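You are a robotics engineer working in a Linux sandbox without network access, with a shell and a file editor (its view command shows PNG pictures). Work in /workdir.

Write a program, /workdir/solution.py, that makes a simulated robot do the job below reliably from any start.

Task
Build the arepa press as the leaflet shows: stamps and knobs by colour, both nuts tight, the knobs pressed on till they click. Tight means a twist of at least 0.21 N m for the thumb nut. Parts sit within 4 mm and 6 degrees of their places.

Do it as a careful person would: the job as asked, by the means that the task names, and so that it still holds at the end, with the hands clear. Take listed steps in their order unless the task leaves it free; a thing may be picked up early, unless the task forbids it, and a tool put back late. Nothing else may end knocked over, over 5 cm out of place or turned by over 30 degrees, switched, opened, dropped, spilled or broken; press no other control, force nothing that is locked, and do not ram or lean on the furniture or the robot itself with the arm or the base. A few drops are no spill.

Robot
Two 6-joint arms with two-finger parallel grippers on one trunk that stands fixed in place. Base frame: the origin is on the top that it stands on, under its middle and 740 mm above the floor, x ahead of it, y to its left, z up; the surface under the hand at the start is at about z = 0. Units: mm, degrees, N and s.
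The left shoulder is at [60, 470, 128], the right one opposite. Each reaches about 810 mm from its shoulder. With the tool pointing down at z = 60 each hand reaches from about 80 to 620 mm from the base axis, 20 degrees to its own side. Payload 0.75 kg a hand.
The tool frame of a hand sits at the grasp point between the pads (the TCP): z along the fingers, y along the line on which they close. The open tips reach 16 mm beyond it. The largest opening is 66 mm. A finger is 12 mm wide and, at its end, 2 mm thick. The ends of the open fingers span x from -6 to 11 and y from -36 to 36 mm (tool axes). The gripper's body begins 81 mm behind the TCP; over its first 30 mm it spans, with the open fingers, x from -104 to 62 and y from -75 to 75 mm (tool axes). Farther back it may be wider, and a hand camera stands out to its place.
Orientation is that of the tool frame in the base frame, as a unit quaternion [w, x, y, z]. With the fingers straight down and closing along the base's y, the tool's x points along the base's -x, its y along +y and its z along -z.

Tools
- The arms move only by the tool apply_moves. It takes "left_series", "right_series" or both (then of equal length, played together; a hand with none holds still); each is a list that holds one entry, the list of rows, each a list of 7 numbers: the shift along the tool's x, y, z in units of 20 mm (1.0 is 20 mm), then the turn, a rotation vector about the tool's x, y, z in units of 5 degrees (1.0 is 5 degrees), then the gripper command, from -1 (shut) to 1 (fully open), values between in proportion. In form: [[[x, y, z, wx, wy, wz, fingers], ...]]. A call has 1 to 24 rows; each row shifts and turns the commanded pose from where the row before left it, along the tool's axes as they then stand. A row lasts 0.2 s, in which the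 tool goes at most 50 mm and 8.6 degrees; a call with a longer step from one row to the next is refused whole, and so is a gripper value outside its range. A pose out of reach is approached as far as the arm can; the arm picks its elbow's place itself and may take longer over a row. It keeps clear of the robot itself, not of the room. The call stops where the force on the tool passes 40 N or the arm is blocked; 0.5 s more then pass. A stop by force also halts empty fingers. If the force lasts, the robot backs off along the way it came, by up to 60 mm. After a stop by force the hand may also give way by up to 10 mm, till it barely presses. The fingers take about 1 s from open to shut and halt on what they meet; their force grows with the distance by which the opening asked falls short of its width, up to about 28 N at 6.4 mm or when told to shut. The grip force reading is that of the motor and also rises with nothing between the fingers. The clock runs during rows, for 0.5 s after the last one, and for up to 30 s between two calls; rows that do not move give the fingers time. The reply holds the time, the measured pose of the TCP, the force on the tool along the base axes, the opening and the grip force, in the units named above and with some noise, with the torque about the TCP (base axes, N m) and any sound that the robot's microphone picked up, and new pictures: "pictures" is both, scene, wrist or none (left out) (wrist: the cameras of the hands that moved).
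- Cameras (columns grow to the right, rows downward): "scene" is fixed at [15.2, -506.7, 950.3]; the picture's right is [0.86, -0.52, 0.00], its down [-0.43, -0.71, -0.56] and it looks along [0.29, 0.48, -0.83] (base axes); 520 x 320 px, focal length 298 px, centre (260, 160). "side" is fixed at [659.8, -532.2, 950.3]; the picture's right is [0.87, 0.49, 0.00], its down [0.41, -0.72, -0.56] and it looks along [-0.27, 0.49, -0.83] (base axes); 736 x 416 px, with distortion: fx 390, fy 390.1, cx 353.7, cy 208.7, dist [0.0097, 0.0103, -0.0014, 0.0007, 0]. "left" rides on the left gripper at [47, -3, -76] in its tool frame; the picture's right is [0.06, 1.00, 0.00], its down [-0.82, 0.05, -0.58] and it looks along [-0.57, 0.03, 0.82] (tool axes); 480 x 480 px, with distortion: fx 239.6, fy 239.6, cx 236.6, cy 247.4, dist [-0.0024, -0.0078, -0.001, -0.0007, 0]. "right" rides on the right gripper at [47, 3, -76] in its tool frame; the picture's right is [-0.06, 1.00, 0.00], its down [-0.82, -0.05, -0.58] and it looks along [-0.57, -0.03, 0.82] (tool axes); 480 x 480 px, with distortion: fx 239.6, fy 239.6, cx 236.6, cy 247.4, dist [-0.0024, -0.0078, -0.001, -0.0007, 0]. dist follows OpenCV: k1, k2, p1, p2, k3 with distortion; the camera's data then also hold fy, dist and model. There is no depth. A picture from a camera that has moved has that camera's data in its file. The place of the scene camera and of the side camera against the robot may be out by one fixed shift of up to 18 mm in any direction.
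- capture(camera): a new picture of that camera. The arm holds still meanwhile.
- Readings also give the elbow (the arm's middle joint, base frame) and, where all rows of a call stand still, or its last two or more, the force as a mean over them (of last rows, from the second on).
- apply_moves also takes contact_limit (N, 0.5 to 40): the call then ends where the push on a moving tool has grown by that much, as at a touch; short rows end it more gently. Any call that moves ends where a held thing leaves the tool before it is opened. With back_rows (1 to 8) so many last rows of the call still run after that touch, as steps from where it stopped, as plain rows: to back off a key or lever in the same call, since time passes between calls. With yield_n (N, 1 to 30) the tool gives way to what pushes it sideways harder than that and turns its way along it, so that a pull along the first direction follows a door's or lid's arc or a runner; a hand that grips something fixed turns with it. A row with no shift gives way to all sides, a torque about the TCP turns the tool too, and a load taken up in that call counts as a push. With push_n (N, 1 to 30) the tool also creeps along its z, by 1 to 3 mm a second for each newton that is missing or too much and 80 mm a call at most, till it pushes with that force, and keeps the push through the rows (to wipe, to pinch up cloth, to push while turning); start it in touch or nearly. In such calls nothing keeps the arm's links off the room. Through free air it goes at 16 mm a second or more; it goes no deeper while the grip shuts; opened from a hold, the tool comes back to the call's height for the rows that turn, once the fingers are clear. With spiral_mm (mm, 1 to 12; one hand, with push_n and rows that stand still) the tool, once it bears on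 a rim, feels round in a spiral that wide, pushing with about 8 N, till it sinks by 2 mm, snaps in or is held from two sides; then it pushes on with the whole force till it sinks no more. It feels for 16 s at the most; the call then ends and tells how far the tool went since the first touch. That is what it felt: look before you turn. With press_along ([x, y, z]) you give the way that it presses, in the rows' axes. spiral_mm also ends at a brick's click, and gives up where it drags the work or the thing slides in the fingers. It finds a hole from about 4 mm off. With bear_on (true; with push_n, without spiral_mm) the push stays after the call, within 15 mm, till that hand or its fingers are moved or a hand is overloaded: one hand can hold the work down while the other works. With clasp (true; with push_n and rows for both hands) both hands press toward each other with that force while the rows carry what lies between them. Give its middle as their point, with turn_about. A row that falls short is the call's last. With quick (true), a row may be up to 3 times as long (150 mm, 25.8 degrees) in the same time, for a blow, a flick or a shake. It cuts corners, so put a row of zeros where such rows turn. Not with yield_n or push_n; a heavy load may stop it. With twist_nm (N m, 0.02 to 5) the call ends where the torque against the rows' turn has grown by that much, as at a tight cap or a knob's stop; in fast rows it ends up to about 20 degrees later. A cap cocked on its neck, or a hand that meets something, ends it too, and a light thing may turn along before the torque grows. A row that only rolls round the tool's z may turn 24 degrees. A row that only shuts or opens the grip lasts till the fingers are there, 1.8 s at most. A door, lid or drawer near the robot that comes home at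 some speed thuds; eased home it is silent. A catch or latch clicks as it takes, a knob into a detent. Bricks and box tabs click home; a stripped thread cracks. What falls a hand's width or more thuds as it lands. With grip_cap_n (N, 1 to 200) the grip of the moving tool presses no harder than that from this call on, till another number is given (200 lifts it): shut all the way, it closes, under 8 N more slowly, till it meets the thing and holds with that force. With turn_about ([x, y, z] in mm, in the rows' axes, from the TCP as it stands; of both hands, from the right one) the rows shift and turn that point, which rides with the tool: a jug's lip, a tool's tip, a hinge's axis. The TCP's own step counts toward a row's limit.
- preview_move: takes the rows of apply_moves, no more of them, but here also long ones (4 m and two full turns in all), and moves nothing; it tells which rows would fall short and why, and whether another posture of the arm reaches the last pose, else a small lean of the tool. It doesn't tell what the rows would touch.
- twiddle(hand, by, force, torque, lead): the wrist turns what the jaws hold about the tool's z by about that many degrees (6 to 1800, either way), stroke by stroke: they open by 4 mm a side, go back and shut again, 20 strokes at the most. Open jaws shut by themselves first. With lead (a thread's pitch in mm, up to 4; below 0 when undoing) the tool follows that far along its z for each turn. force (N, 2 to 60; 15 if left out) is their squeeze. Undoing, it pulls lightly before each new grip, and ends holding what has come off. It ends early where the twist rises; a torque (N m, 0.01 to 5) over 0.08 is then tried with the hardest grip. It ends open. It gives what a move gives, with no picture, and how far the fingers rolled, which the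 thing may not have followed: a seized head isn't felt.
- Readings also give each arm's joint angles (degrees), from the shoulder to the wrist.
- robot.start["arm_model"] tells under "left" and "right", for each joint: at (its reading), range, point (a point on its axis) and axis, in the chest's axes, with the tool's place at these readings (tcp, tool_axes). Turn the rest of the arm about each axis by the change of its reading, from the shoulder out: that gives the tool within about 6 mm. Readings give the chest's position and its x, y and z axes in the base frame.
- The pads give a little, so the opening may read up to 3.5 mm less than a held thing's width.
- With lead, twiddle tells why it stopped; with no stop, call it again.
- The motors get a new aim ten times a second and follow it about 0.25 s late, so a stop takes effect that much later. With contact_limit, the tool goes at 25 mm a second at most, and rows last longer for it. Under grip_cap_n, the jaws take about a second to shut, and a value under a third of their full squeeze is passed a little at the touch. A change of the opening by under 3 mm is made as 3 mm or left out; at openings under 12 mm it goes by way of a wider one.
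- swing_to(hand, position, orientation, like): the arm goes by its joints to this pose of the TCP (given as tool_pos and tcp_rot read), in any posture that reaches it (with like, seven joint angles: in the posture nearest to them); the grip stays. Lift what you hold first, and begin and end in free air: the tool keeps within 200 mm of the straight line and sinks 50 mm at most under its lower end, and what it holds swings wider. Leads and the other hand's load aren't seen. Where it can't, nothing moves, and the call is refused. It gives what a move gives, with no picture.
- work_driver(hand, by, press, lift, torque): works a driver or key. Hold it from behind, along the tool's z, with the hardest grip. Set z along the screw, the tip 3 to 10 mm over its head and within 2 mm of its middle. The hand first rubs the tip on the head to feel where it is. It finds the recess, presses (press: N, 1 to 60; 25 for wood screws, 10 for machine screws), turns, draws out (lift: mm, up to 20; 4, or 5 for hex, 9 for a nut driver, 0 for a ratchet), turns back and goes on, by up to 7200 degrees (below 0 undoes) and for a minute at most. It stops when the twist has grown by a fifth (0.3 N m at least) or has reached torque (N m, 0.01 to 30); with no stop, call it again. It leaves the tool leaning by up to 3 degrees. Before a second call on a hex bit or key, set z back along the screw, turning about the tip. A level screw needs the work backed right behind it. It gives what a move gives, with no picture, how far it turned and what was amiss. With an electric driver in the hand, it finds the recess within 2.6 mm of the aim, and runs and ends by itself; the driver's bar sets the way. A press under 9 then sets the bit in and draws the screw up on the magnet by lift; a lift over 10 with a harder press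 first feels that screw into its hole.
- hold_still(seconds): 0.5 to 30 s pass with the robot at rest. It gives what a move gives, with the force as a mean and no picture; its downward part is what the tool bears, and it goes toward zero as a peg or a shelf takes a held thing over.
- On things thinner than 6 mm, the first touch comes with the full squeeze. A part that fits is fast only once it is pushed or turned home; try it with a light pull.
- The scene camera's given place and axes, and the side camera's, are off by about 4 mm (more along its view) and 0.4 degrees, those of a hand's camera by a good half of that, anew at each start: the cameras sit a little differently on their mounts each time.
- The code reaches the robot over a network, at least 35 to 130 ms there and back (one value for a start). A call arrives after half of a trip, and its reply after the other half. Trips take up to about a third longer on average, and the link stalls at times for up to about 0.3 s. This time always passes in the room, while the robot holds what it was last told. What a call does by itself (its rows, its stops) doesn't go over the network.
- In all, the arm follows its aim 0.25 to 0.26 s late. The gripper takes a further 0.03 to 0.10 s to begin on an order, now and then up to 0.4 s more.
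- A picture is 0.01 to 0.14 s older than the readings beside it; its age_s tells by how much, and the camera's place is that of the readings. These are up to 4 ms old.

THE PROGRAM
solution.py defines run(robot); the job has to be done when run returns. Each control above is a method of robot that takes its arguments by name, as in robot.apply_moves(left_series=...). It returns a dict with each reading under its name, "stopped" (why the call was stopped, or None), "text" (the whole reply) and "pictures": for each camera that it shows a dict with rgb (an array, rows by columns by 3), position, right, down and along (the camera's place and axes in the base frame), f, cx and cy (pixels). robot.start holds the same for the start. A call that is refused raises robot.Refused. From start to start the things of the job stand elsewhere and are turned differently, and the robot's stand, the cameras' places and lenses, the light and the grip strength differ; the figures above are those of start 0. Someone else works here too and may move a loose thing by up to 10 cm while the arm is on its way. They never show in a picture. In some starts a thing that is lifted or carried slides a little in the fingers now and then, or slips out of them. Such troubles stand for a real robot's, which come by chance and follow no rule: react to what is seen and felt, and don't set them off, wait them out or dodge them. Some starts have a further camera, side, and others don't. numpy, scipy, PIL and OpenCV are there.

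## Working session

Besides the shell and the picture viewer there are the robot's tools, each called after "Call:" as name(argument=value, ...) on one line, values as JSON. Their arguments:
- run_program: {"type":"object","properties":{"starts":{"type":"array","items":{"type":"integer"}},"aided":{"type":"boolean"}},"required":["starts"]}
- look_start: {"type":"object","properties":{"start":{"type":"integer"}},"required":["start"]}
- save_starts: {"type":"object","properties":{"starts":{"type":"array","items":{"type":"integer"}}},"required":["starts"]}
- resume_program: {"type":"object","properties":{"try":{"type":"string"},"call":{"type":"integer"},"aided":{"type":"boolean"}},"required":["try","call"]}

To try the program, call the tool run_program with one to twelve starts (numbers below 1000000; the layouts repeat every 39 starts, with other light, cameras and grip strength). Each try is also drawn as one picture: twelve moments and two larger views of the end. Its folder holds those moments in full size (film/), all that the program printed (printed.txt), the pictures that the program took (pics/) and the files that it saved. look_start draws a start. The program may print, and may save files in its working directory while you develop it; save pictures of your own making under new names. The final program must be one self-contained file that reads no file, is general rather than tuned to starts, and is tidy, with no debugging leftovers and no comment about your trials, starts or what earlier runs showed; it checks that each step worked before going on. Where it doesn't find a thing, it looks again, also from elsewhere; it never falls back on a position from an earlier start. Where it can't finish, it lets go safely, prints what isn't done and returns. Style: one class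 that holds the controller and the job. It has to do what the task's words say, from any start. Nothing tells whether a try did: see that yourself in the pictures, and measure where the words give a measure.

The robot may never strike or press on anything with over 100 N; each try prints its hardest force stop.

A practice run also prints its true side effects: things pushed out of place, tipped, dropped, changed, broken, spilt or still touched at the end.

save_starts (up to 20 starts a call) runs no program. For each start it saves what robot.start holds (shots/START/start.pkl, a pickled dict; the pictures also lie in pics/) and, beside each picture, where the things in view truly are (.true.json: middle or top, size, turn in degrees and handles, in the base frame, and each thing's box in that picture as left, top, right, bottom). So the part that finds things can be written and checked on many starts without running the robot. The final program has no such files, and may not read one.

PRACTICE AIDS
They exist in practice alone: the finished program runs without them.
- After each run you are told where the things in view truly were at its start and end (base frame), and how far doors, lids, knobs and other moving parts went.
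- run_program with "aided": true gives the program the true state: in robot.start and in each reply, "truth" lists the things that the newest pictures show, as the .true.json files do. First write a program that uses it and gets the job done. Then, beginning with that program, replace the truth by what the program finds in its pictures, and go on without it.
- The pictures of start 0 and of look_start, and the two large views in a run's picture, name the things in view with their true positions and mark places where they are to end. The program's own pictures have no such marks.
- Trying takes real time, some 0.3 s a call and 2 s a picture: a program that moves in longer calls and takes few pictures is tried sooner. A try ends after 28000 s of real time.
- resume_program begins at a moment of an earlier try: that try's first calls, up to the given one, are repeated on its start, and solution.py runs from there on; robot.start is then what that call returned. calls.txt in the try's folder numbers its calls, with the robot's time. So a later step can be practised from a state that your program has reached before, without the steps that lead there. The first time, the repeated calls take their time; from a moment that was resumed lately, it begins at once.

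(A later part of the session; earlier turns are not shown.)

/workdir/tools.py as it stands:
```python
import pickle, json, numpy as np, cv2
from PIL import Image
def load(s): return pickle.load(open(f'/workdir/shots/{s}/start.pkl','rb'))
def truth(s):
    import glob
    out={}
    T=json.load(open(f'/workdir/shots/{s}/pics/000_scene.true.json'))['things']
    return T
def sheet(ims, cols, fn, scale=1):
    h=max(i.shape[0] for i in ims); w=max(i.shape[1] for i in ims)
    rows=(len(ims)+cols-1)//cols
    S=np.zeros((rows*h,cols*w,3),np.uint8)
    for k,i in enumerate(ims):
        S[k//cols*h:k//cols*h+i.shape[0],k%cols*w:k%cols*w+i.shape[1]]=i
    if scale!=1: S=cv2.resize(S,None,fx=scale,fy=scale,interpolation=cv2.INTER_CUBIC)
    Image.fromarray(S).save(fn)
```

View /workdir/runs/003_start0/film.png

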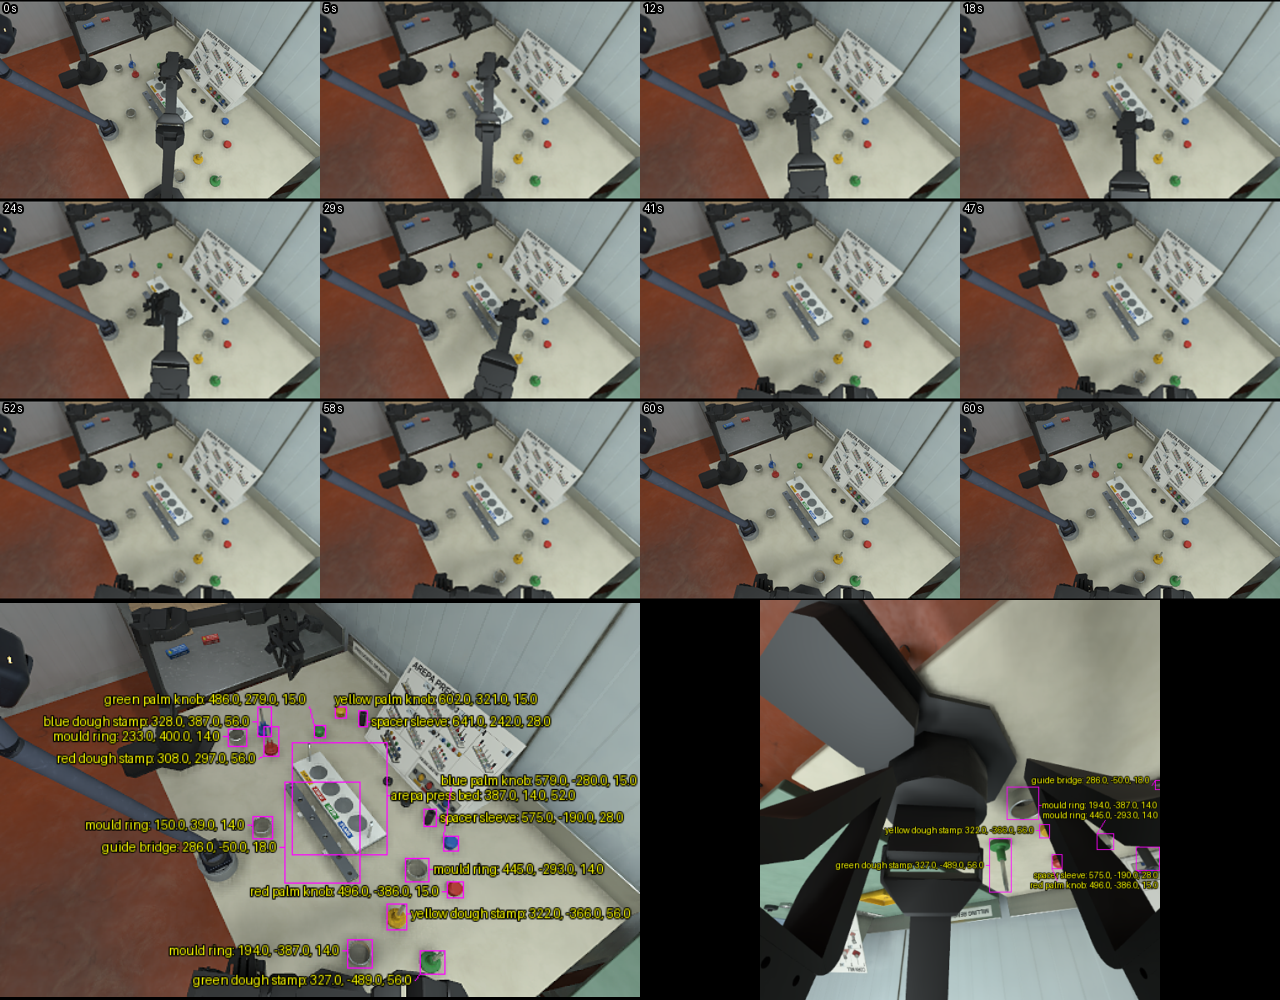

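```bash
cd /workdir; python -c "
import pickle,numpy as np
L=pickle.load(open('runs/003_start0/log.pkl','rb'))
for i in (4,5,6,7,8,9):
    h,p,R,o=L[i]; print([l for l in o['text'].split('\n') if not l.startswith(('left','chest'))]); print([k for k in o if not k.startswith(('left','right','chest'))])
print(L[4][3]['truth'][:2], L[4][3]['pictures']['right'].keys())
from tools import *
sheet([L[i][3]['pictures']['right']['rgb'] for i in (4,5,6,7,9,13,17,18,19,21,22,23)],4,'tmp/a.png')
"; ls runs/003_start0/film
```

```text
['time_s: 4.4', 'right_tool_pos: [356.9, -8.7, 188.1]', 'right_tcp_rot: [0.002, 0.002, 1.0, 0.003]', 'right_contact_force: [-3.5, -5.4, -0.2]', 'right_wrist_torque: [0.17, -0.22, -0.04]', 'right_opening: 66.1', 'right_gripper_force: 0.1', 'right_joint angles: [57.2, 52.2, 0.0, 13.5, 0.0, 113.9, 57.3]', 'right_elbow: [208.0, -240.0, 265.0]', 'right hand out of reach, approached as far as the arm can: row 3 (row 3: the arm is stretched; short by 16.0 mm and 0.0 degrees)', "right joints allow a turn about the tool's z of: [110.0, -230.0]"]
['stopped', 'text', 'time_s', 'truth', 'pictures']
['time_s: 5.2', 'right_tool_pos: [357.2, -8.8, 188.2]', 'right_tcp_rot: [0.002, -0.032, 0.999, 0.003]', 'right_contact_force: [-0.2, 1.0, 1.4]', 'right_wrist_torque: [-0.26, 0.09, -0.11]', 'right_opening: 66.1', 'right_gripper_force: 0.1', 'right_joint angles: [57.2, 53.0, 0.0, 12.1, 0.0, 114.6, 53.5]', 'right_elbow: [209.0, -238.9, 260.8]', 'right hand out of reach, approached as far as the arm can: row 1 (row 1: the arm is stretched; short by 4.0 mm and 4.0 degrees)', "right joints allow a turn about the tool's z of: [120.0, -220.0]"]
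['stopped', 'text', 'time_s', 'truth', 'pictures']
['time_s: 7.0', 'right_tool_pos: [330.9, -41.5, 173.0]', 'right_tcp_rot: [-0.008, -0.407, 0.913, -0.006]', 'right_contact_force: [13.4, 20.5, 5.7]', 'right_wrist_torque: [-0.3, 0.09, -0.03]', 'right_opening: 66.1', 'right_gripper_force: 0.0', 'right_joint angles: [57.7, 32.6, 0.0, 52.8, 0.0, 95.7, 9.5]', 'right_elbow: [173.0, -291.1, 348.8]', "right joints allow a turn about the tool's z of: [160.0, -180.0]"]
['stopped', 'text', 'time_s', 'truth', 'pictures']
['time_s: 8.1', 'right_tool_pos: [358.5, -8.4, 181.6]', 'right_tcp_rot: [0.0, -0.41, 0.912, 0.0]', 'right_contact_force: [-7.9, -11.1, -2.4]', 'right_wrist_torque: [0.06, -0.08, -0.06]', 'right_opening: 66.1', 'right_gripper_force: 0.0', 'right_joint angles: [57.1, 51.6, 0.0, 16.0, 0.0, 112.3, 8.6]', 'right_elbow: [208.1, -241.0, 267.2]', 'right hand out of reach, approached as far as the arm can: row 2 (row 2: the arm is stretched; short by 6.0 mm and 0.0 degrees)', "right joints allow a turn about the tool's z of: [160.0, -180.0]"]
['stopped', 'text', 'time_s', 'truth', 'pictures']
['time_s: 12.1', 'right_tool_pos: [229.1, -157.3, 175.4]', 'right_tcp_rot: [0.003, 0.681, 0.732, -0.005]', 'right_contact_force: [7.4, 13.2, 3.6]', 'right_wrist_torque: [-0.24, 0.2, -0.02]', 'right_opening: 66.1', 'right_gripper_force: 0.0', 'right_joint angles: [61.7, 0.5, 0.0, 99.6, -0.1, 80.5, 147.5]', 'right_elbow: [88.9, -415.1, 427.0]', "right joints allow a turn about the tool's z of: [20.0, -320.0]"]
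['stopped', 'text', 'time_s', 'truth', 'pictures']
['time_s: 13.7', 'right_tool_pos: [293.8, -84.6, 182.7]', 'right_tcp_rot: [-0.004, 0.85, 0.526, 0.007]', 'right_contact_force: [-8.2, -13.3, -6.2]', 'right_wrist_torque: [0.22, -0.11, 0.01]', 'right_opening: 66.1', 'right_gripper_force: 0.1', 'right_joint angles: [58.7, 17.7, 0.0, 74.9, 0.1, 86.5, 175.2]', 'right_elbow: [136.9, -343.9, 396.1]', 'right hand out of reach, approached as far as the arm can: row 5 (row 5: joint 6 at its end (1 is at the shoulder); short by 21.0 mm and 7.0 degrees)', "right joints allow a turn about the tool's z of: [0.0, -350.0]"]
['stopped', 'text', 'time_s', 'truth', 'pictures']
[{'name': 'arepa press bed', 'centre': [387.0, 14.0, 52.0], 'size': [364.0, 108.0, 104.0], 'yaw': -90.0, 'tilt': 0, 'foot_top_z': [0.0, 104.0]}, {'name': 'mould ring', 'centre': [194.0, -387.0, 14.0], 'size': [56.0, 56.0, 28.0], 'yaw': 111.0, 'tilt': 0, 'foot_top_z': [0.0, 28.0]}] dict_keys(['position', 'right', 'down', 'along', 'f', 'cx', 'cy', 'fy', 'dist', 'model', 'age_s', 'rgb'])
00_0s.png
01_5s.png
02_12s.png
03_18s.png
04_24s.png
05_29s.png
06_41s.png
07_47s.png
08_52s.png
09_58s.png
10_60s.png
11_60s.png
```

View /workdir/tmp/a.png

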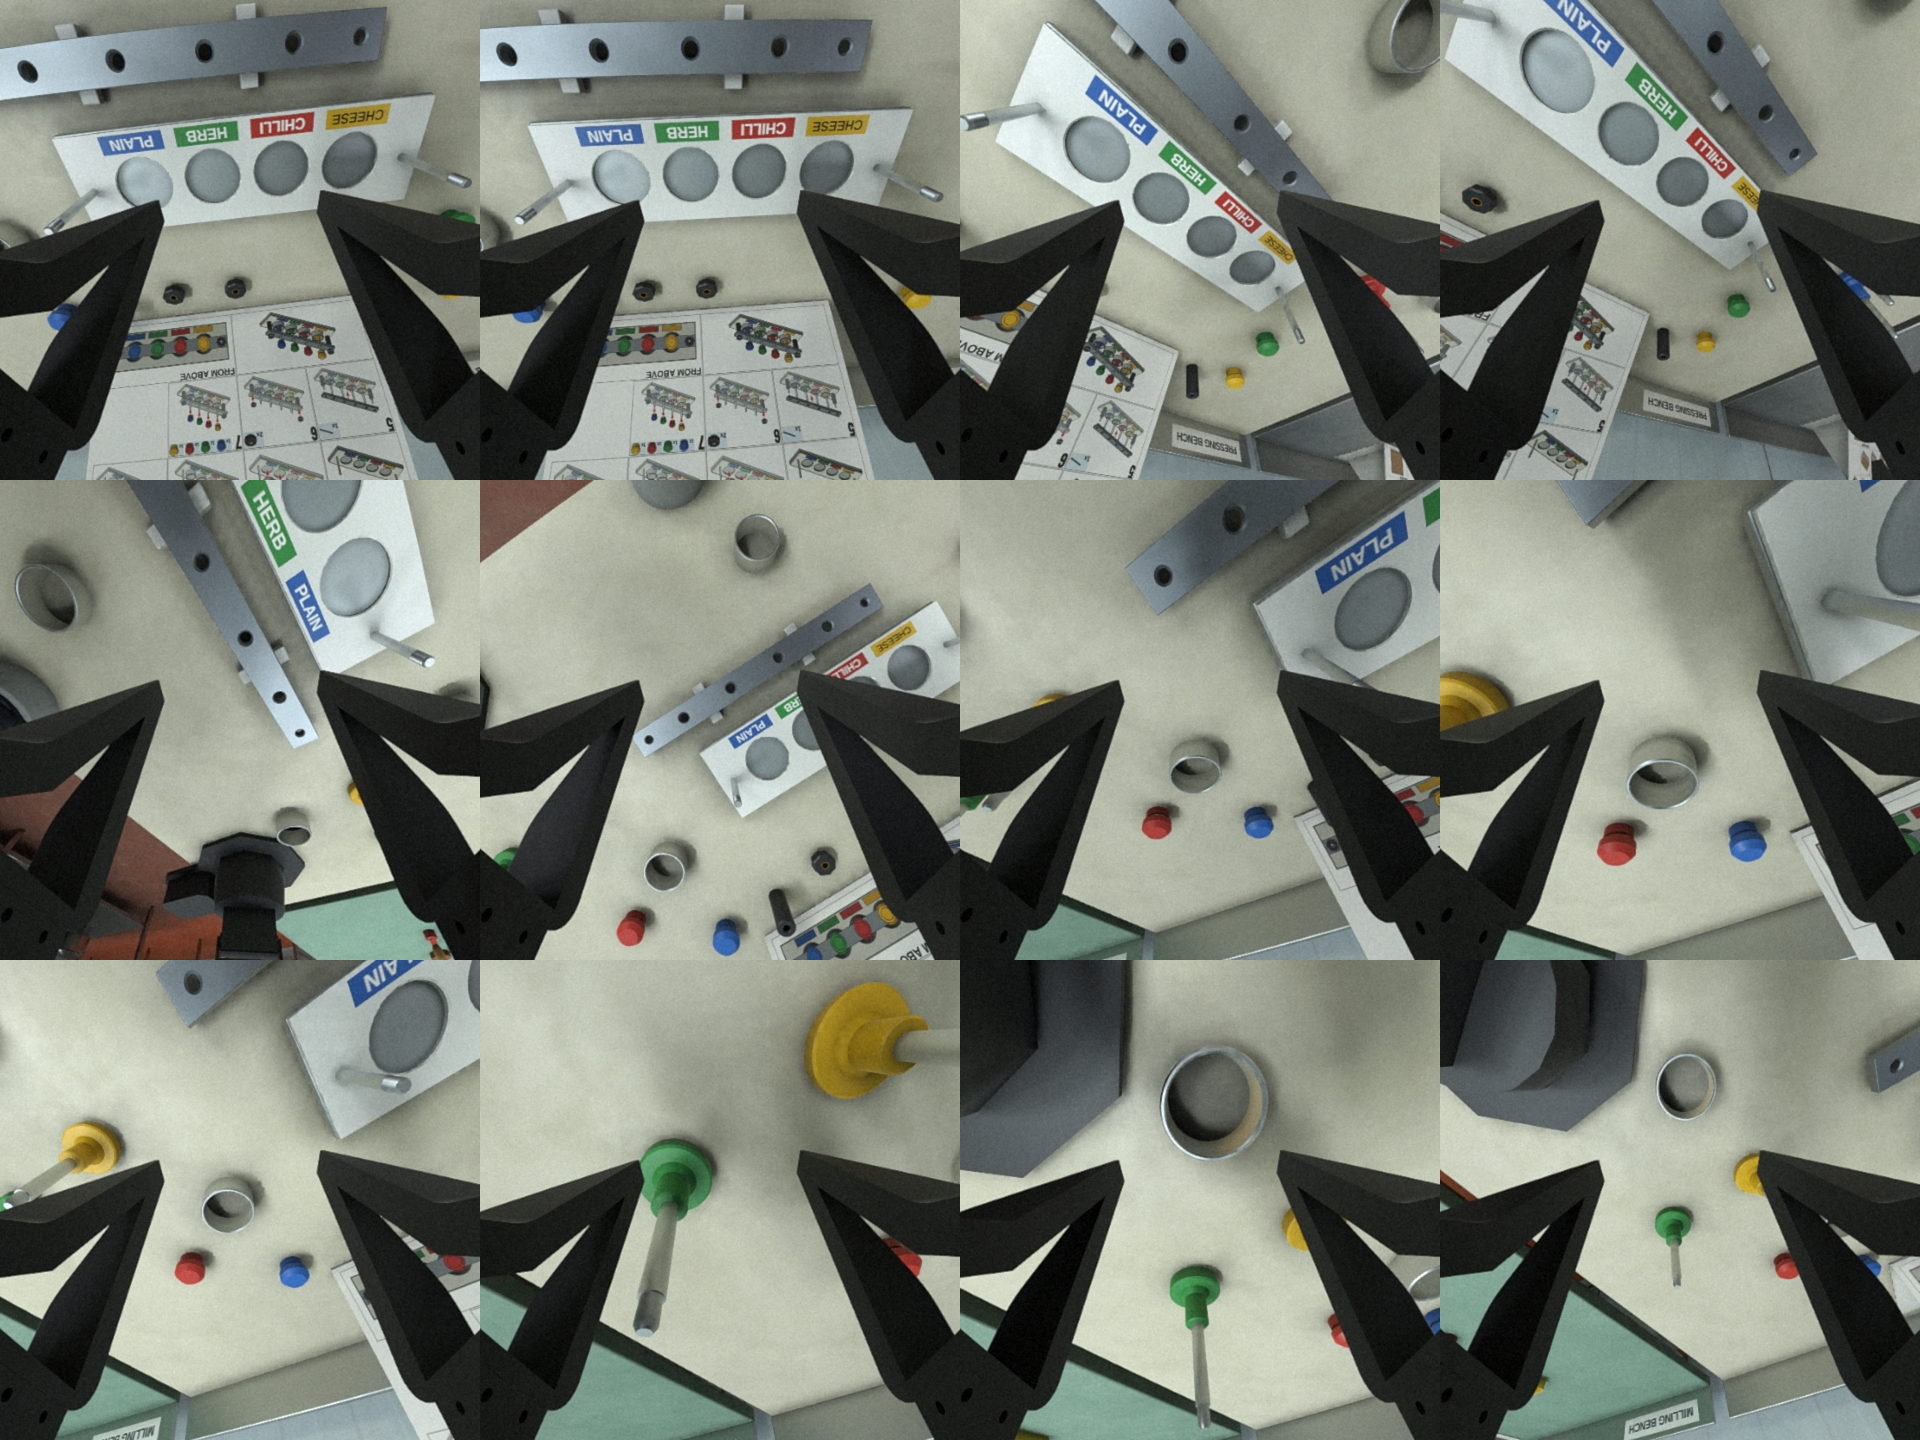

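```bash
cd /workdir; cat > kin.py <<'E'
import numpy as np, cv2
from math import radians, degrees, sin, cos, atan2, acos, hypot, pi
def rot(v): return cv2.Rodrigues(np.asarray(v,float))[0]
def rotvec(R): 
    from scipy.spatial.transform import Rotation
    return Rotation.from_matrix(R).as_rotvec()
def Rz(a): c,s=cos(a),sin(a); return np.array([[c,-s,0],[s,c,0],[0,0,1.]])
def Ry(a): c,s=cos(a),sin(a); return np.array([[c,0,s],[0,1.,0],[-s,0,c]])
def Rx(a): c,s=cos(a),sin(a); return np.array([[1.,0,0],[0,c,-s],[0,s,c]])
def pose(R,p):
    T=np.eye(4); T[:3,:3]=R; T[:3,3]=p; return T
def Rq(q):
    from scipy.spatial.transform import Rotation
    return Rotation.from_quat([q[1],q[2],q[3],q[0]]).as_matrix()
def down(yaw,pitch=0):
    "pitch>0: fingers lean toward the yaw direction (away from the camera side)"
    return Rz(radians(yaw))@Ry(radians(-pitch))@np.diag([-1.,1,-1])
TOOL=np.array([[0,0,1.],[0,1,0],[-1,0,0]])
class Arm:
    def __init__(s,m,chest):
        k=[0,1,3,4,5,6]
        P=np.array(m['point'])[k]+chest; A=np.array(m['axis'])[k]; tcp=np.array(m['tcp'])+chest
        s.S=P[1]; s.L=[np.linalg.norm(P[2]-P[1]),np.linalg.norm(P[4]-P[2]),np.linalg.norm(tcp-P[4])]
        R=np.array(m['tool_axes']).T
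        a=s.ik(pose(R,tcp)); _,pts,ax=s.fk(a,True)
        s.sign=np.sign((ax*A).sum(1)); s.off=np.radians(np.array(m['at'])[k])-s.sign*a
        rg=(np.radians(np.array(m['range'])[k])-s.off[:,None])*s.sign[:,None]
        s.lo,s.hi=rg.min(1),rg.max(1)
    def canon(s,q): return (np.radians(np.array(q)[[0,1,3,4,5,6]])-s.off)*s.sign
    def fk(s,a,full=False):
        R0=Rz(a[0]); R1=R0@Ry(a[1]); E=s.S+R1[:,0]*s.L[0]; R2=R1@Ry(a[2]); W=E+R2[:,0]*s.L[1]
        R3=R2@Rx(a[3]); R4=R3@Ry(a[4]); R5=R4@Rx(a[5]); T=pose(R5@TOOL,W+R5[:,0]*s.L[2])
        if not full: return T
        return T,np.array([s.S,s.S,E,W,W,W]),np.array([R0[:,2],R1[:,1],R2[:,1],R2[:,0],R4[:,1],R5[:,0]])
    def jac(s,a):
        T,p,ax=s.fk(a,True); return np.vstack([np.cross(ax,T[:3,3]-p).T,ax.T])
    def ik(s,T):
        w=T[:3,3]-T[:3,2]*s.L[2]-s.S; d=np.linalg.norm(w); l1,l2=s.L[:2]
        if d>=l1+l2: return None
        a0=atan2(w[1],w[0]); a2=acos((d*d-l1*l1-l2*l2)/(2*l1*l2))
        a1=-atan2(w[2],hypot(w[0],w[1]))-atan2(l2*sin(a2),l1+l2*cos(a2))
        M=(Rz(a0)@Ry(a1+a2)).T@T[:3,:3]@TOOL.T
        return np.array([a0,a1,a2,atan2(M[1,0],-M[2,0]),acos(np.clip(M[0,0],-1,1)),atan2(M[0,1],M[0,2])])
E
python -c "
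from tools import *; from kin import *
np.set_printoptions(suppress=True,precision=2,linewidth=200)
d=load(0)
for h in ('left','right'):
    A=Arm(d['arm_model'][h],np.array([0,0,128.])); print(A.L,A.sign,np.degrees(A.off),np.degrees(A.lo),np.degrees(A.hi))
L=pickle.load(open('runs/003_start0/log.pkl','rb'))
for h,p,R,o in L[:28]:
    a=A.canon(o['right_joint angles']); T=A.fk(a); c=o['pictures'].get('right') if o.get('pictures') else None
    Rt=Rq(o['right_tcp_rot']); 
    s=''
    if c: 
        Rc=np.array([c['right'],c['down'],c['along']]).T
        s=(Rt.T@(c['position']-o['right_tool_pos']), np.degrees(rotvec(Rt.T@Rc)))
    print(np.degrees(a),T[:3,3]-o['right_tool_pos'],np.degrees(rotvec(T[:3,:3]@Rt.T)),s)
for s in range(8):
    d=load(s)
    for h in ('left','right'):
        A=Arm(d['arm_model'][h],np.array([0,0,128.])); c=d['pictures'][h];Rt=Rq(d[h+'_tcp_rot']); Rc=np.array([c['right'],c['down'],c['along']]).T
        print(np.array(A.L),np.degrees(A.off),Rt.T@(c['position']-d[h+'_tool_pos']), np.degrees(rotvec(Rt.T@Rc)),c['f'],c['cx'],c['cy'],c['dist']*1000,np.array(d[h+'_tool_pos']))
"
```

```text
[np.float64(305.93242717959794), np.float64(300.0036166448665), np.float64(199.81203667447062)] [-1.  1.  1. -1.  1. -1.] [ 0.   78.78 11.21  0.02  0.04 -0.04] [-175.   -182.78   -9.21 -174.98 -105.04 -175.04] [175.    -8.78 166.79 175.02 125.96 174.96]
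[np.float64(305.8545569384246), np.float64(300.03123170763405), np.float64(199.82772580400348)] [1. 1. 1. 1. 1. 1.] [-0.01 78.8  11.18  0.04  0.04 -0.04] [-174.99 -182.8    -9.18 -175.04 -105.04 -174.96] [175.01  -8.8  166.82 174.96 125.96 175.04]
[ 57.81 -42.5   29.52  -0.04 104.56  57.74] [-0.22 -0.08 -0.29] [-0.09  0.01  0.06] (array([ 47.46,   2.33, -75.51]), array([-26.87, -28.52,  90.09]))
[ 57.81 -42.7   29.92  -0.04 104.36  57.84] [0.22 0.   0.07] [-0.1   0.   -0.04] 
[ 57.81 -42.7   29.92  -0.04 104.36  57.84] [0.22 0.   0.07] [-0.1   0.   -0.04] 
[ 57.81 -42.7   29.92  -0.04 104.36  57.84] [0.22 0.   0.07] [-0.1   0.   -0.04] 
[ 57.21 -26.6    2.32  -0.04 113.86  57.34] [ 0.23 -0.33  0.44] [-0.01 -0.03  0.08] (array([ 47.41,   2.46, -75.58]), array([-26.86, -28.5 ,  90.05]))
[ 57.21 -25.8    0.92  -0.04 114.56  53.54] [ 0.06 -0.04 -0.64] [-0.1   0.01 -0.02] (array([ 47.57,   2.21, -75.89]), array([-26.84, -28.53,  90.11]))
[ 57.71 -46.2   41.62  -0.04  95.66   9.54] [ 0.08  0.02 -0.04] [ 0.07 -0.02  0.11] (array([ 47.44,   2.33, -75.6 ]), array([-26.98, -28.41,  90.1 ]))
[ 57.11 -27.2    4.82  -0.04 112.26   8.64] [0.22 0.06 0.65] [ 0.08 -0.1   0.04] (array([ 47.54,   2.2 , -75.8 ]), array([-26.96, -28.48,  90.13]))
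[ 61.71 -78.3   88.42  -0.14  80.46 147.54] [-0.24 -0.01 -0.4 ] [0.08 0.01 0.06] (array([ 47.62,   2.06, -75.55]), array([-26.81, -28.5 ,  90.14]))
[ 58.71 -61.1   63.72   0.06  86.46 175.24] [ 0.14 -0.12 -0.42] [ 0.01  0.01 -0.03] (array([ 47.69,   2.47, -75.64]), array([-26.84, -28.58,  90.1 ]))
[ 69.11 -64.3   78.02  -0.14  77.06  96.34] [-0.08 -0.08 -0.24] [ 0.03  0.07 -0.01] (array([ 47.41,   2.56, -75.99]), array([-26.82, -28.48,  90.18]))
[ 56.41 -86.9  107.72   0.16  69.16  83.14] [ 0.03  0.04 -0.13] [ 0.08 -0.    0.15] (array([ 47.43,   2.3 , -75.71]), array([-26.88, -28.44,  90.08]))
[ 58.71 -46.2   49.42   0.16  86.06  85.54] [ 0.48 -0.48 -0.17] [ 0.06  0.03 -0.02] (array([ 47.07,   2.14, -75.64]), array([-26.82, -28.39,  90.16]))
[ 42.31 -59.5   55.32  28.86 104.26  74.24] [-0.09 -0.08 -0.02] [0.03 0.11 0.  ] (array([ 47.14,   2.45, -75.8 ]), array([-26.74, -28.48,  90.15]))
[ 55.41 -77.1   88.22  29.86  84.46  77.74] [-0.05  0.09  0.13] [ 0.02 -0.07  0.06] (array([ 47.58,   2.46, -75.65]), array([-26.83, -28.56,  90.07]))
[ 73.01 -73.3   99.92   0.16  61.96  99.94] [-0.15 -0.03 -0.61] [-0.05  0.07 -0.04] (array([ 47.91,   2.57, -75.67]), array([-26.79, -28.5 ,  90.14]))
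[ 77.81 -90.   121.82  -0.34  58.16 104.84] [ 0.05 -0.03 -0.14] [ 0.13 -0.09  0.08] (array([ 47.81,   2.16, -75.61]), array([-26.96, -28.4 ,  90.14]))
[ 41.51 -75.2   93.12   0.46  71.26  68.24] [-0.16 -0.29 -0.08] [ 0.01 -0.01  0.06] (array([ 47.46,   2.07, -75.79]), array([-26.79, -28.49,  90.06]))
[ 36.11 -67.4   94.32   0.66  61.96  62.64] [ 0.07 -0.33 -0.42] [-0.01  0.06 -0.01] (array([ 47.35,   2.41, -75.9 ]), array([-26.81, -28.47,  90.17]))
[ 36.01 -71.4   83.22   0.76  79.36  62.54] [0.13 0.1  0.09] [ 0.04 -0.05  0.03] (array([ 47.57,   2.63, -75.64]), array([-26.86, -28.53,  90.13]))
[ 18.01 -83.4  108.22   1.06  65.96  44.34] [-0.59 -0.17 -0.17] [ 0.08 -0.    0.05] (array([ 47.43,   1.9 , -75.63]), array([-26.92, -28.42,  90.16]))
[  2.01 -88.6  120.92   1.36  58.56  28.04] [-0.2  -0.12  0.02] [-0.05 -0.11  0.07] (array([ 47.58,   2.47, -75.71]), array([-26.97, -28.53,  90.14]))
[  20.71 -112.6   138.82    1.26   63.16   47.14] [ 0.2  -0.14  0.06] [-0.01 -0.12 -0.03] (array([ 47.74,   2.53, -75.64]), array([-26.88, -28.54,  90.19]))
[  19.71 -119.2   120.02    1.16   89.56   46.64] [ 0.15 -0.29 -0.16] [-0.03  0.04 -0.01] (array([ 47.19,   2.29, -75.71]), array([-26.88, -28.5 ,  90.15]))
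[ 112.81 -143.7   132.52   -1.04   99.56  140.24] [ 0.07 -0.21 -0.35] [-0.03  0.04  0.04] (array([ 47.82,   2.2 , -75.79]), array([-26.81, -28.51,  90.06]))
[ 143.21 -112.6   123.82   -4.84   98.06  170.14] [ 0.07 -0.09 -0.32] [ 0.08  0.06 -0.01] (array([ 47.3 ,   2.37, -75.7 ]), array([-26.87, -28.52,  90.24]))
[ 143.01 -112.2   123.62   -4.84   98.06  170.04] [ 0.06  0.15 -0.2 ] [0.05 0.   0.01] 
[ 142.61 -112.2   123.62   -5.04   98.16  169.64] [-0.11  0.25 -0.22] [ 0.04 -0.03  0.01] 
[305.93 300.   199.81] [ 0.   78.78 11.21  0.02  0.04 -0.04] [ 45.67  -1.75 -75.96] [-28.02 -26.5   83.58] 239.6 236.6 247.4 [-2.4 -7.8 -1.  -0.7  0. ] [413.6 348.6 249.3]
[305.85 300.03 199.83] [-0.01 78.8  11.18  0.04  0.04 -0.04] [ 47.3    2.33 -75.76] [-26.85 -28.46  90.18] 239.6 236.6 247.4 [-2.4 -7.8 -1.  -0.7  0. ] [352.  -38.8 214.6]
[305.86 300.07 199.71] [ 0.   78.79 11.2   0.02  0.05 -0.05] [ 45.46  -1.64 -76.14] [-27.94 -26.45  83.6 ] 239.6 236.6 247.4 [-2.4 -7.8 -1.  -0.7  0. ] [363.8 292.8 276.6]
[305.89 300.02 199.73] [-0.01 78.8  11.18  0.03  0.05 -0.04] [ 47.3    2.33 -75.66] [-26.81 -28.51  90.23] 239.6 236.6 247.4 [-2.4 -7.8 -1.  -0.7  0. ] [350.6 -50.1 214.8]
[305.91 300.01 199.71] [-0.01 78.8  11.19  0.02  0.05 -0.06] [ 45.71  -1.94 -75.95] [-28.2  -26.39  83.67] 239.6 236.6 247.4 [-2.4 -7.8 -1.  -0.7  0. ] [388.4 252.6 218. ]
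[305.92 300.01 199.74] [ 0.   78.8  11.19 -0.03  0.04 -0.04] [ 47.24   2.27 -75.4 ] [-27.06 -28.56  90.2 ] 239.6 236.6 247.4 [-2.4 -7.8 -1.  -0.7  0. ] [ 372.  -659.9  256.9]
[305.91 299.97 199.81] [-0.01 78.78 11.22  0.02  0.03 -0.04] [ 45.6   -2.03 -75.95] [-28.   -26.38  83.61] 239.6 236.6 247.4 [-2.4 -7.8 -1.  -0.7  0. ] [347.1 233.4 216.9]
[305.93 299.93 199.72] [-0.01 78.77 11.24  0.04  0.02 -0.04] [ 47.45   2.39 -75.45] [-26.78 -28.52  90.17] 239.6 236.6 247.4 [-2.4 -7.8 -1.  -0.7  0. ] [276.9 -87.7 275.7]
[305.89 300.02 199.72] [-0.01 78.79 11.19  0.04  0.05 -0.06] [ 45.66  -1.99 -75.87] [-28.04 -26.34  83.59] 239.6 236.6 247.4 [-2.4 -7.8 -1.  -0.7  0. ] [359.7 213.8 216.5]
[305.88 299.96 199.82] [-0.01 78.77 11.24  0.04  0.02 -0.04] [ 47.4    2.68 -75.66] [-26.7  -28.44  90.24] 239.6 236.6 247.4 [-2.4 -7.8 -1.  -0.7  0. ] [343.9 -84.8 215. ]
[305.93 300.01 199.72] [-0.01 78.79 11.18  0.04  0.06 -0.04] [ 45.86  -1.74 -76.25] [-28.05 -26.47  83.64] 239.6 236.6 247.4 [-2.4 -7.8 -1.  -0.7  0. ] [290.4 203.9 304.7]
[305.87 300.01 199.72] [-0.   78.82 11.16  0.04  0.06 -0.04] [ 47.2    2.38 -75.76] [-26.8  -28.55  90.29] 239.6 236.6 247.4 [-2.4 -7.8 -1.  -0.7  0. ] [348.7 -62.5 243.3]
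[305.88 299.97 199.71] [-0.01 78.78 11.21  0.02  0.05 -0.05] [ 45.71  -2.   -75.95] [-28.06 -26.41  83.57] 239.6 236.6 247.4 [-2.4 -7.8 -1.  -0.7  0. ] [363.7 334.7 285.9]
[305.85 300.07 199.84] [ 0.   78.81 11.2  -0.02  0.04 -0.04] [ 47.7    2.37 -75.8 ] [-26.88 -28.44  90.11] 239.6 236.6 247.4 [-2.4 -7.8 -1.  -0.7  0. ] [ 402.5 -594.   203.2]
[305.9  299.99 199.72] [-0.02 78.77 11.22  0.03  0.03 -0.05] [ 45.6   -1.98 -75.76] [-27.99 -26.26  83.61] 239.6 236.6 247.4 [-2.4 -7.8 -1.  -0.7  0. ] [280.2 216.3 299.6]
[305.84 300.06 199.74] [ 0.   78.79 11.21 -0.02  0.03 -0.04] [ 47.6    2.63 -75.79] [-26.79 -28.48  90.15] 239.6 236.6 247.4 [-2.4 -7.8 -1.  -0.7  0. ] [ 384.8 -635.2  200.4]
```

```bash
cd /workdir; cat > dev_base.py <<'E'
import pickle, time
np.set_printoptions(suppress=True,precision=2,linewidth=200)
class C:
    def __init__(s,robot):
        s.r=robot; s.last=robot.start; s.log=[]
        s.arm={h:Arm(robot.start['arm_model'][h],np.array([0,0,128.])) for h in('left','right')}
        s.cmd={h:s.meas(h) for h in s.arm}
        s.g={'left':1,'right':1}
    def meas(s,h): return pose(Rq(s.last[h+'_tcp_rot']),s.last[h+'_tool_pos'])
    def play(s,h,Ts,pic='none',tag='',**k):
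        rows=[];T=s.cmd[h]
        for N in Ts:
            rows.append([float(v) for v in [*(T[:3,:3].T@(N[:3,3]-T[:3,3])/20),*(np.degrees(rotvec(T[:3,:3].T@N[:3,:3]))/5),s.g[h]]]); T=N
        for i in range(0,len(rows),24):
            o=s.r.apply_moves(**{h+'_series':[rows[i:i+24]]},pictures=pic if i+24>=len(rows) else 'none',**k)
            if o['stopped'] or 'reach' in o['text']: print(o['stopped'],[l for l in o['text'].split('\n') if 'reach' in l])
        s.cmd[h]=T; s.last=o
        s.log.append((h,T,tag,o))
        return o
    def goq(s,h,T,pic='none',tag='',**k):
        A=s.arm[h]; a0=A.ik(s.cmd[h]); a1=A.ik(T)
        n=1
        while True:
            Ts=[A.fk(a0+(a1-a0)*i/n) for i in range(n+1)]
            if all(np.linalg.norm(P[:3,3]-Q[:3,3])<40 and np.linalg.norm(rotvec(P[:3,:3].T@Q[:3,:3]))<.14 for P,Q in zip(Ts,Ts[1:])): break
            n+=1
        return s.play(h,Ts[1:]+[Ts[-1]],pic,tag,**k)
    def line(s,h,T,pic='none',tag='',step=30,**k):
        T0=s.cmd[h]; rv=rotvec(T0[:3,:3].T@T[:3,:3]); d=T[:3,3]-T0[:3,3]
        n=int(max(1,np.ceil(np.linalg.norm(d)/step),np.ceil(np.linalg.norm(rv)/.14)))
        return s.play(h,[pose(T0[:3,:3]@rot(rv*i/n),T0[:3,3]+d*i/n) for i in range(1,n+1)],pic,tag,**k)
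    def ok(s,h,T,m=15):
        A=s.arm[h]; a=A.ik(T)
        return a is not None and a[2]>radians(m) and (a>A.lo+.1).all() and (a<A.hi-.1).all()
E
cat > e.py <<'E'
def run(robot):
    c=C(robot); tr=robot.start['truth']; rng=np.random.default_rng(1)
    bed=np.array(tr[0]['centre'])
    home={'left':pose(down(-10),[300,470,250]),'right':pose(down(10),[300,-470,250])}
    for h in home: c.goq(h,home[h],'both','home')
    for h in home:
        S=c.arm[h].S; n=0
        while n<30:
            p=bed*[1,1,0]+[rng.uniform(-120,40),rng.uniform(-190,190),rng.uniform(170,260)]
            az=degrees(atan2(*(p-S)[1::-1]))
            T=pose(down(az+rng.uniform(-80,80),rng.uniform(-5,25)),p)
            if not c.ok(h,T,20): continue
            cam=T@[47,0,-76,1]; al=T[:3,:3]@[-.57,0,.82]; v=bed*[1,1,0]-cam[:3]
            if v@al/np.linalg.norm(v)<.9: continue
            c.goq(h,T,'wrist','bed'); n+=1
        A=c.arm[h]
        for j in range(6):
            for d in (1,1,1,-.3,-.3,-.3,-.3,-.3,-.3,-1.2):
                a=A.ik(c.cmd[h]); a[j]+=radians(d); c.play(h,[A.fk(a)],'wrist' if d in(1,-1.2) else 'none','step')
        c.goq(h,home[h])
    seen=set()
    for t in tr[1:]:
        k=t['name'].split()[-1]
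        p=np.array(t['centre']); h='left' if p[1]>0 else 'right'; S=c.arm[h].S
        if (k,h) in seen: continue
        az=degrees(atan2(*(p-S)[1::-1])); u=np.array([cos(radians(az)),sin(radians(az)),0])
        Ts=[pose(down(az,pt),p*[1,1,0]-u*b+[0,0,t['foot_top_z'][1]+z]) for pt,b,z in((0,0,150),(0,0,70),(0,0,45),(20,15,60))]
        if not all(c.ok(h,T) for T in Ts): continue
        seen.add((k,h))
        c.goq(h,Ts[0],'wrist',t['name'])
        for T in Ts[1:]: c.line(h,T,'wrist',t['name'])
        c.line(h,Ts[0]); c.goq(h,home[h])
    pickle.dump((robot.start,c.log),open('log.pkl','wb'))
E
cat kin.py dev_base.py e.py > solution.py
```

```text
(no output)
```

Call:
run_program(starts=[0,8,31], aided=true)

```text
start 0: the program ran to its end; ended at 302 s after 226 calls; force stops 0; side effects: none; picture: runs/004_start0/film.png
truly, at the start (base frame, mm): arepa press bed middle [387.0, 14.0, 52.0], turned -90.0 degrees; mould ring middle [194.0, -387.0, 14.0], turned 111.0 degrees; yellow dough stamp middle [322.0, -366.0, 56.0], turned -45.0 degrees; mould ring middle [150.0, 39.0, 14.0], turned -46.0 degrees; red dough stamp middle [308.0, 297.0, 56.0], turned 58.0 degrees; mould ring middle [445.0, -293.0, 14.0], turned 0.0 degrees; green dough stamp middle [327.0, -489.0, 56.0], turned 97.0 degrees; mould ring middle [233.0, 400.0, 14.0], turned 136.0 degrees; blue dough stamp middle [328.0, 387.0, 56.0], turned 92.0 degrees; guide bridge middle [286.0, -50.0, 18.0], turned -90.0 degrees; spacer sleeve middle [641.0, 242.0, 28.0], turned 8.0 degrees; spacer sleeve middle [575.0, -190.0, 28.0], turned -130.0 degrees; yellow palm knob middle [602.0, 321.0, 15.0], turned -96.0 degrees; red palm knob middle [496.0, -386.0, 15.0],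 turned 80.0 degrees; green palm knob middle [486.0, 279.0, 15.0], turned 55.0 degrees; blue palm knob middle [579.0, -280.0, 15.0], turned 172.0 degrees
truly, at the end (base frame, mm): arepa press bed middle [387.0, 14.0, 52.0], turned -90.0 degrees; mould ring middle [194.0, -387.0, 14.0], turned 111.0 degrees; yellow dough stamp middle [322.0, -366.0, 56.0], turned -45.0 degrees; mould ring middle [204.0, 81.0, 14.0], turned -46.0 degrees; red dough stamp middle [308.0, 297.0, 56.0], turned 58.0 degrees; mould ring middle [445.0, -293.0, 14.0], turned 0.0 degrees; green dough stamp middle [327.0, -489.0, 56.0], turned 97.0 degrees; mould ring middle [233.0, 400.0, 14.0], turned 136.0 degrees; blue dough stamp middle [328.0, 387.0, 56.0], turned 92.0 degrees; guide bridge middle [286.0, -50.0, 18.0], turned -90.0 degrees; spacer sleeve middle [641.0, 242.0, 28.0], turned 8.0 degrees; spacer sleeve middle [575.0, -190.0, 28.0], turned -130.0 degrees; yellow palm knob middle [602.0, 321.0, 15.0], turned -96.0 degrees; red palm knob middle [496.0, -386.0, 15.0], turned 80.0 degrees; green palm knob middle [486.0, 279.0, 15.0], turned 55.0 degrees; blue palm knob middle [579.0, -280.0, 15.0], turned 172.0 degrees

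start 8: the program ran to its end; ended at 318 s after 232 calls; force stops 0; side effects: none; picture: runs/004_start8/film.png
truly, at the start (base frame, mm): arepa press bed middle [399.0, -138.0, 52.0], turned -90.0 degrees; mould ring middle [474.0, -575.0, 14.0], turned -117.0 degrees; yellow dough stamp middle [186.0, -388.0, 56.0], turned -5.0 degrees; mould ring middle [358.0, 307.0, 14.0], turned 41.0 degrees; red dough stamp middle [227.0, 257.0, 56.0], turned 21.0 degrees; mould ring middle [209.0, -289.0, 14.0], turned 132.0 degrees; green dough stamp middle [378.0, -399.0, 56.0], turned 64.0 degrees; mould ring middle [476.0, 336.0, 14.0], turned -13.0 degrees; blue dough stamp middle [299.0, 91.0, 56.0], turned -171.0 degrees; guide bridge middle [195.0, 10.0, 6.0], turned -88.0 degrees; spacer sleeve middle [499.0, 4.0, 28.0], turned 51.0 degrees; spacer sleeve middle [536.0, -292.0, 28.0], turned -177.0 degrees; yellow palm knob middle [571.0, 216.0, 15.0], turned -174.0 degrees; red palm knob middle [453.0, -366.0, 15.0], turned 32.0 degrees; green palm knob middle [450.0, 161.0, 15.0], turned -5.0 degrees; blue palm knob middle [543.0, -357.0, 15.0], turned -82.0 degrees
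truly, at the end (base frame, mm): arepa press bed middle [399.0, -138.0, 52.0], turned -90.0 degrees; mould ring middle [474.0, -575.0, 14.0], turned -117.0 degrees; yellow dough stamp middle [186.0, -388.0, 56.0], turned -5.0 degrees; mould ring middle [358.0, 307.0, 14.0], turned 41.0 degrees; red dough stamp middle [227.0, 257.0, 56.0], turned 21.0 degrees; mould ring middle [209.0, -289.0, 14.0], turned 132.0 degrees; green dough stamp middle [378.0, -399.0, 56.0], turned 64.0 degrees; mould ring middle [476.0, 336.0, 14.0], turned -13.0 degrees; blue dough stamp middle [299.0, 91.0, 56.0], turned -171.0 degrees; guide bridge middle [195.0, 10.0, 6.0], turned -88.0 degrees; spacer sleeve middle [499.0, 4.0, 28.0], turned 51.0 degrees; spacer sleeve middle [536.0, -292.0, 28.0], turned -177.0 degrees; yellow palm knob middle [571.0, 216.0, 15.0], turned -174.0 degrees; red palm knob middle [453.0, -366.0, 15.0], turned 32.0 degrees; green palm knob middle [450.0, 161.0, 15.0], turned -5.0 degrees; blue palm knob middle [543.0, -357.0, 15.0], turned -82.0 degrees

start 31: the program ran to its end; ended at 304 s after 232 calls; force stops 0; side effects: none; picture: runs/004_start31/film.png
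truly, at the start (base frame, mm): arepa press bed middle [326.0, -63.0, 52.0], turned -87.0 degrees; mould ring middle [47.0, -261.0, 14.0], turned 132.0 degrees; yellow dough stamp middle [192.0, -413.0, 56.0], turned -30.0 degrees; mould ring middle [283.0, 411.0, 14.0], turned 135.0 degrees; red dough stamp middle [69.0, 234.0, 56.0], turned 26.0 degrees; mould ring middle [257.0, -297.0, 14.0], turned 177.0 degrees; green dough stamp middle [270.0, -519.0, 56.0], turned -178.0 degrees; mould ring middle [64.0, 109.0, 14.0], turned -89.0 degrees; blue dough stamp middle [228.0, 226.0, 56.0], turned 164.0 degrees; guide bridge middle [134.0, -79.0, 18.0], turned 90.0 degrees; spacer sleeve middle [435.0, -29.0, 28.0], turned 101.0 degrees; spacer sleeve middle [350.0, -316.0, 28.0], turned 70.0 degrees; yellow palm knob middle [483.0, 228.0, 15.0], turned 17.0 degrees; red palm knob middle [352.0, -496.0, 15.0], turned -122.0 degrees; green palm knob middle [395.0, 165.0, 15.0], turned -1.0 degrees; blue palm knob middle [455.0, -329.0, 15.0], turned -109.0 degrees
truly, at the end (base frame, mm): arepa press bed middle [326.0, -63.0, 52.0], turned -87.0 degrees; mould ring middle [47.0, -261.0, 14.0], turned 132.0 degrees; yellow dough stamp middle [192.0, -413.0, 56.0], turned -30.0 degrees; mould ring middle [283.0, 411.0, 14.0], turned 135.0 degrees; red dough stamp middle [69.0, 234.0, 56.0], turned 26.0 degrees; mould ring middle [257.0, -297.0, 14.0], turned 177.0 degrees; green dough stamp middle [270.0, -519.0, 56.0], turned -178.0 degrees; mould ring middle [64.0, 109.0, 14.0], turned -89.0 degrees; blue dough stamp middle [228.0, 226.0, 56.0], turned 164.0 degrees; guide bridge middle [134.0, -79.0, 18.0], turned 90.0 degrees; spacer sleeve middle [435.0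, -29.0, 28.0], turned 101.0 degrees; spacer sleeve middle [350.0, -316.0, 28.0], turned 70.0 degrees; yellow palm knob middle [483.0, 228.0, 15.0], turned 17.0 degrees; red palm knob middle [352.0, -496.0, 15.0], turned -122.0 degrees; green palm knob middle [395.0, 165.0, 15.0], turned -1.0 degrees; blue palm knob middle [455.0, -329.0, 15.0], turned -109.0 degrees
```

```bash
cd /workdir; ls -la --time-style=full-iso runs/004_start*/log.pkl runs/004_start*/solution.py; python -c "
import pickle,numpy as np
from tools import *
st,L=pickle.load(open('runs/004_start8/log.pkl','rb'))
ims=[]
for i,(h,T,tag,o) in enumerate(L):
    if tag not in('bed','step','home','') and o.get('pictures'): print(i,h,tag,o[h+'_tool_pos']); ims.append(o['pictures'][h]['rgb'])
sheet([ims[i] for i in (2,3,6,7,10,11,18,19,22,23,30,31) if i<len(ims)],4,'tmp/a.png')
"
```

```text
-rw-r--r-- 1 agent agent 100249360 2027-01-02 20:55:15.579987030 +0000 runs/004_start0/log.pkl
-rw-r--r-- 1 agent agent      5897 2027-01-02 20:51:31.935941890 +0000 runs/004_start0/solution.py
-rw-r--r-- 1 agent agent 103042267 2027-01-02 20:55:20.327987231 +0000 runs/004_start31/log.pkl
-rw-r--r-- 1 agent agent      5897 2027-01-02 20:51:32.099112206 +0000 runs/004_start31/solution.py
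-rw-r--r-- 1 agent agent 103042376 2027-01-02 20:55:25.547987451 +0000 runs/004_start8/log.pkl
-rw-r--r-- 1 agent agent      5897 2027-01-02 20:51:31.465763973 +0000 runs/004_start8/solution.py
184 right mould ring [467.2, -574.8, 176.1]
185 right mould ring [473.4, -573.9, 101.4]
186 right mould ring [474.1, -573.8, 76.5]
187 right mould ring [459.6, -569.8, 76.8]
190 right yellow dough stamp [187.3, -388.7, 262.6]
191 right yellow dough stamp [185.1, -388.1, 184.9]
192 right yellow dough stamp [185.0, -389.1, 160.1]
193 right yellow dough stamp [173.5, -396.1, 172.7]
196 left mould ring [357.3, 306.5, 179.9]
197 left mould ring [360.2, 304.9, 104.8]
198 left mould ring [361.0, 304.4, 79.5]
199 left mould ring [347.3, 312.6, 83.6]
202 left red dough stamp [227.6, 258.8, 260.8]
203 left red dough stamp [228.4, 256.3, 185.3]
204 left red dough stamp [227.7, 256.0, 160.7]
205 left red dough stamp [219.5, 267.0, 169.5]
208 left guide bridge [196.3, 11.5, 161.5]
209 left guide bridge [196.4, 8.0, 87.7]
210 left guide bridge [196.3, 7.5, 62.1]
211 left guide bridge [192.1, 24.5, 58.9]
214 right spacer sleeve [536.1, -295.1, 207.3]
215 right spacer sleeve [536.1, -293.5, 117.6]
216 right spacer sleeve [535.5, -292.8, 97.8]
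217 right spacer sleeve [521.7, -297.0, 104.2]
220 right red palm knob [448.1, -368.3, 180.3]
221 right red palm knob [454.2, -366.4, 107.9]
222 right red palm knob [455.1, -364.9, 82.5]
223 right red palm knob [438.9, -368.7, 83.8]
226 left green palm knob [449.1, 164.0, 181.2]
227 left green palm knob [452.0, 161.0, 106.6]
228 left green palm knob [452.2, 160.1, 80.9]
229 left green palm knob [439.0, 170.6, 77.2]
```

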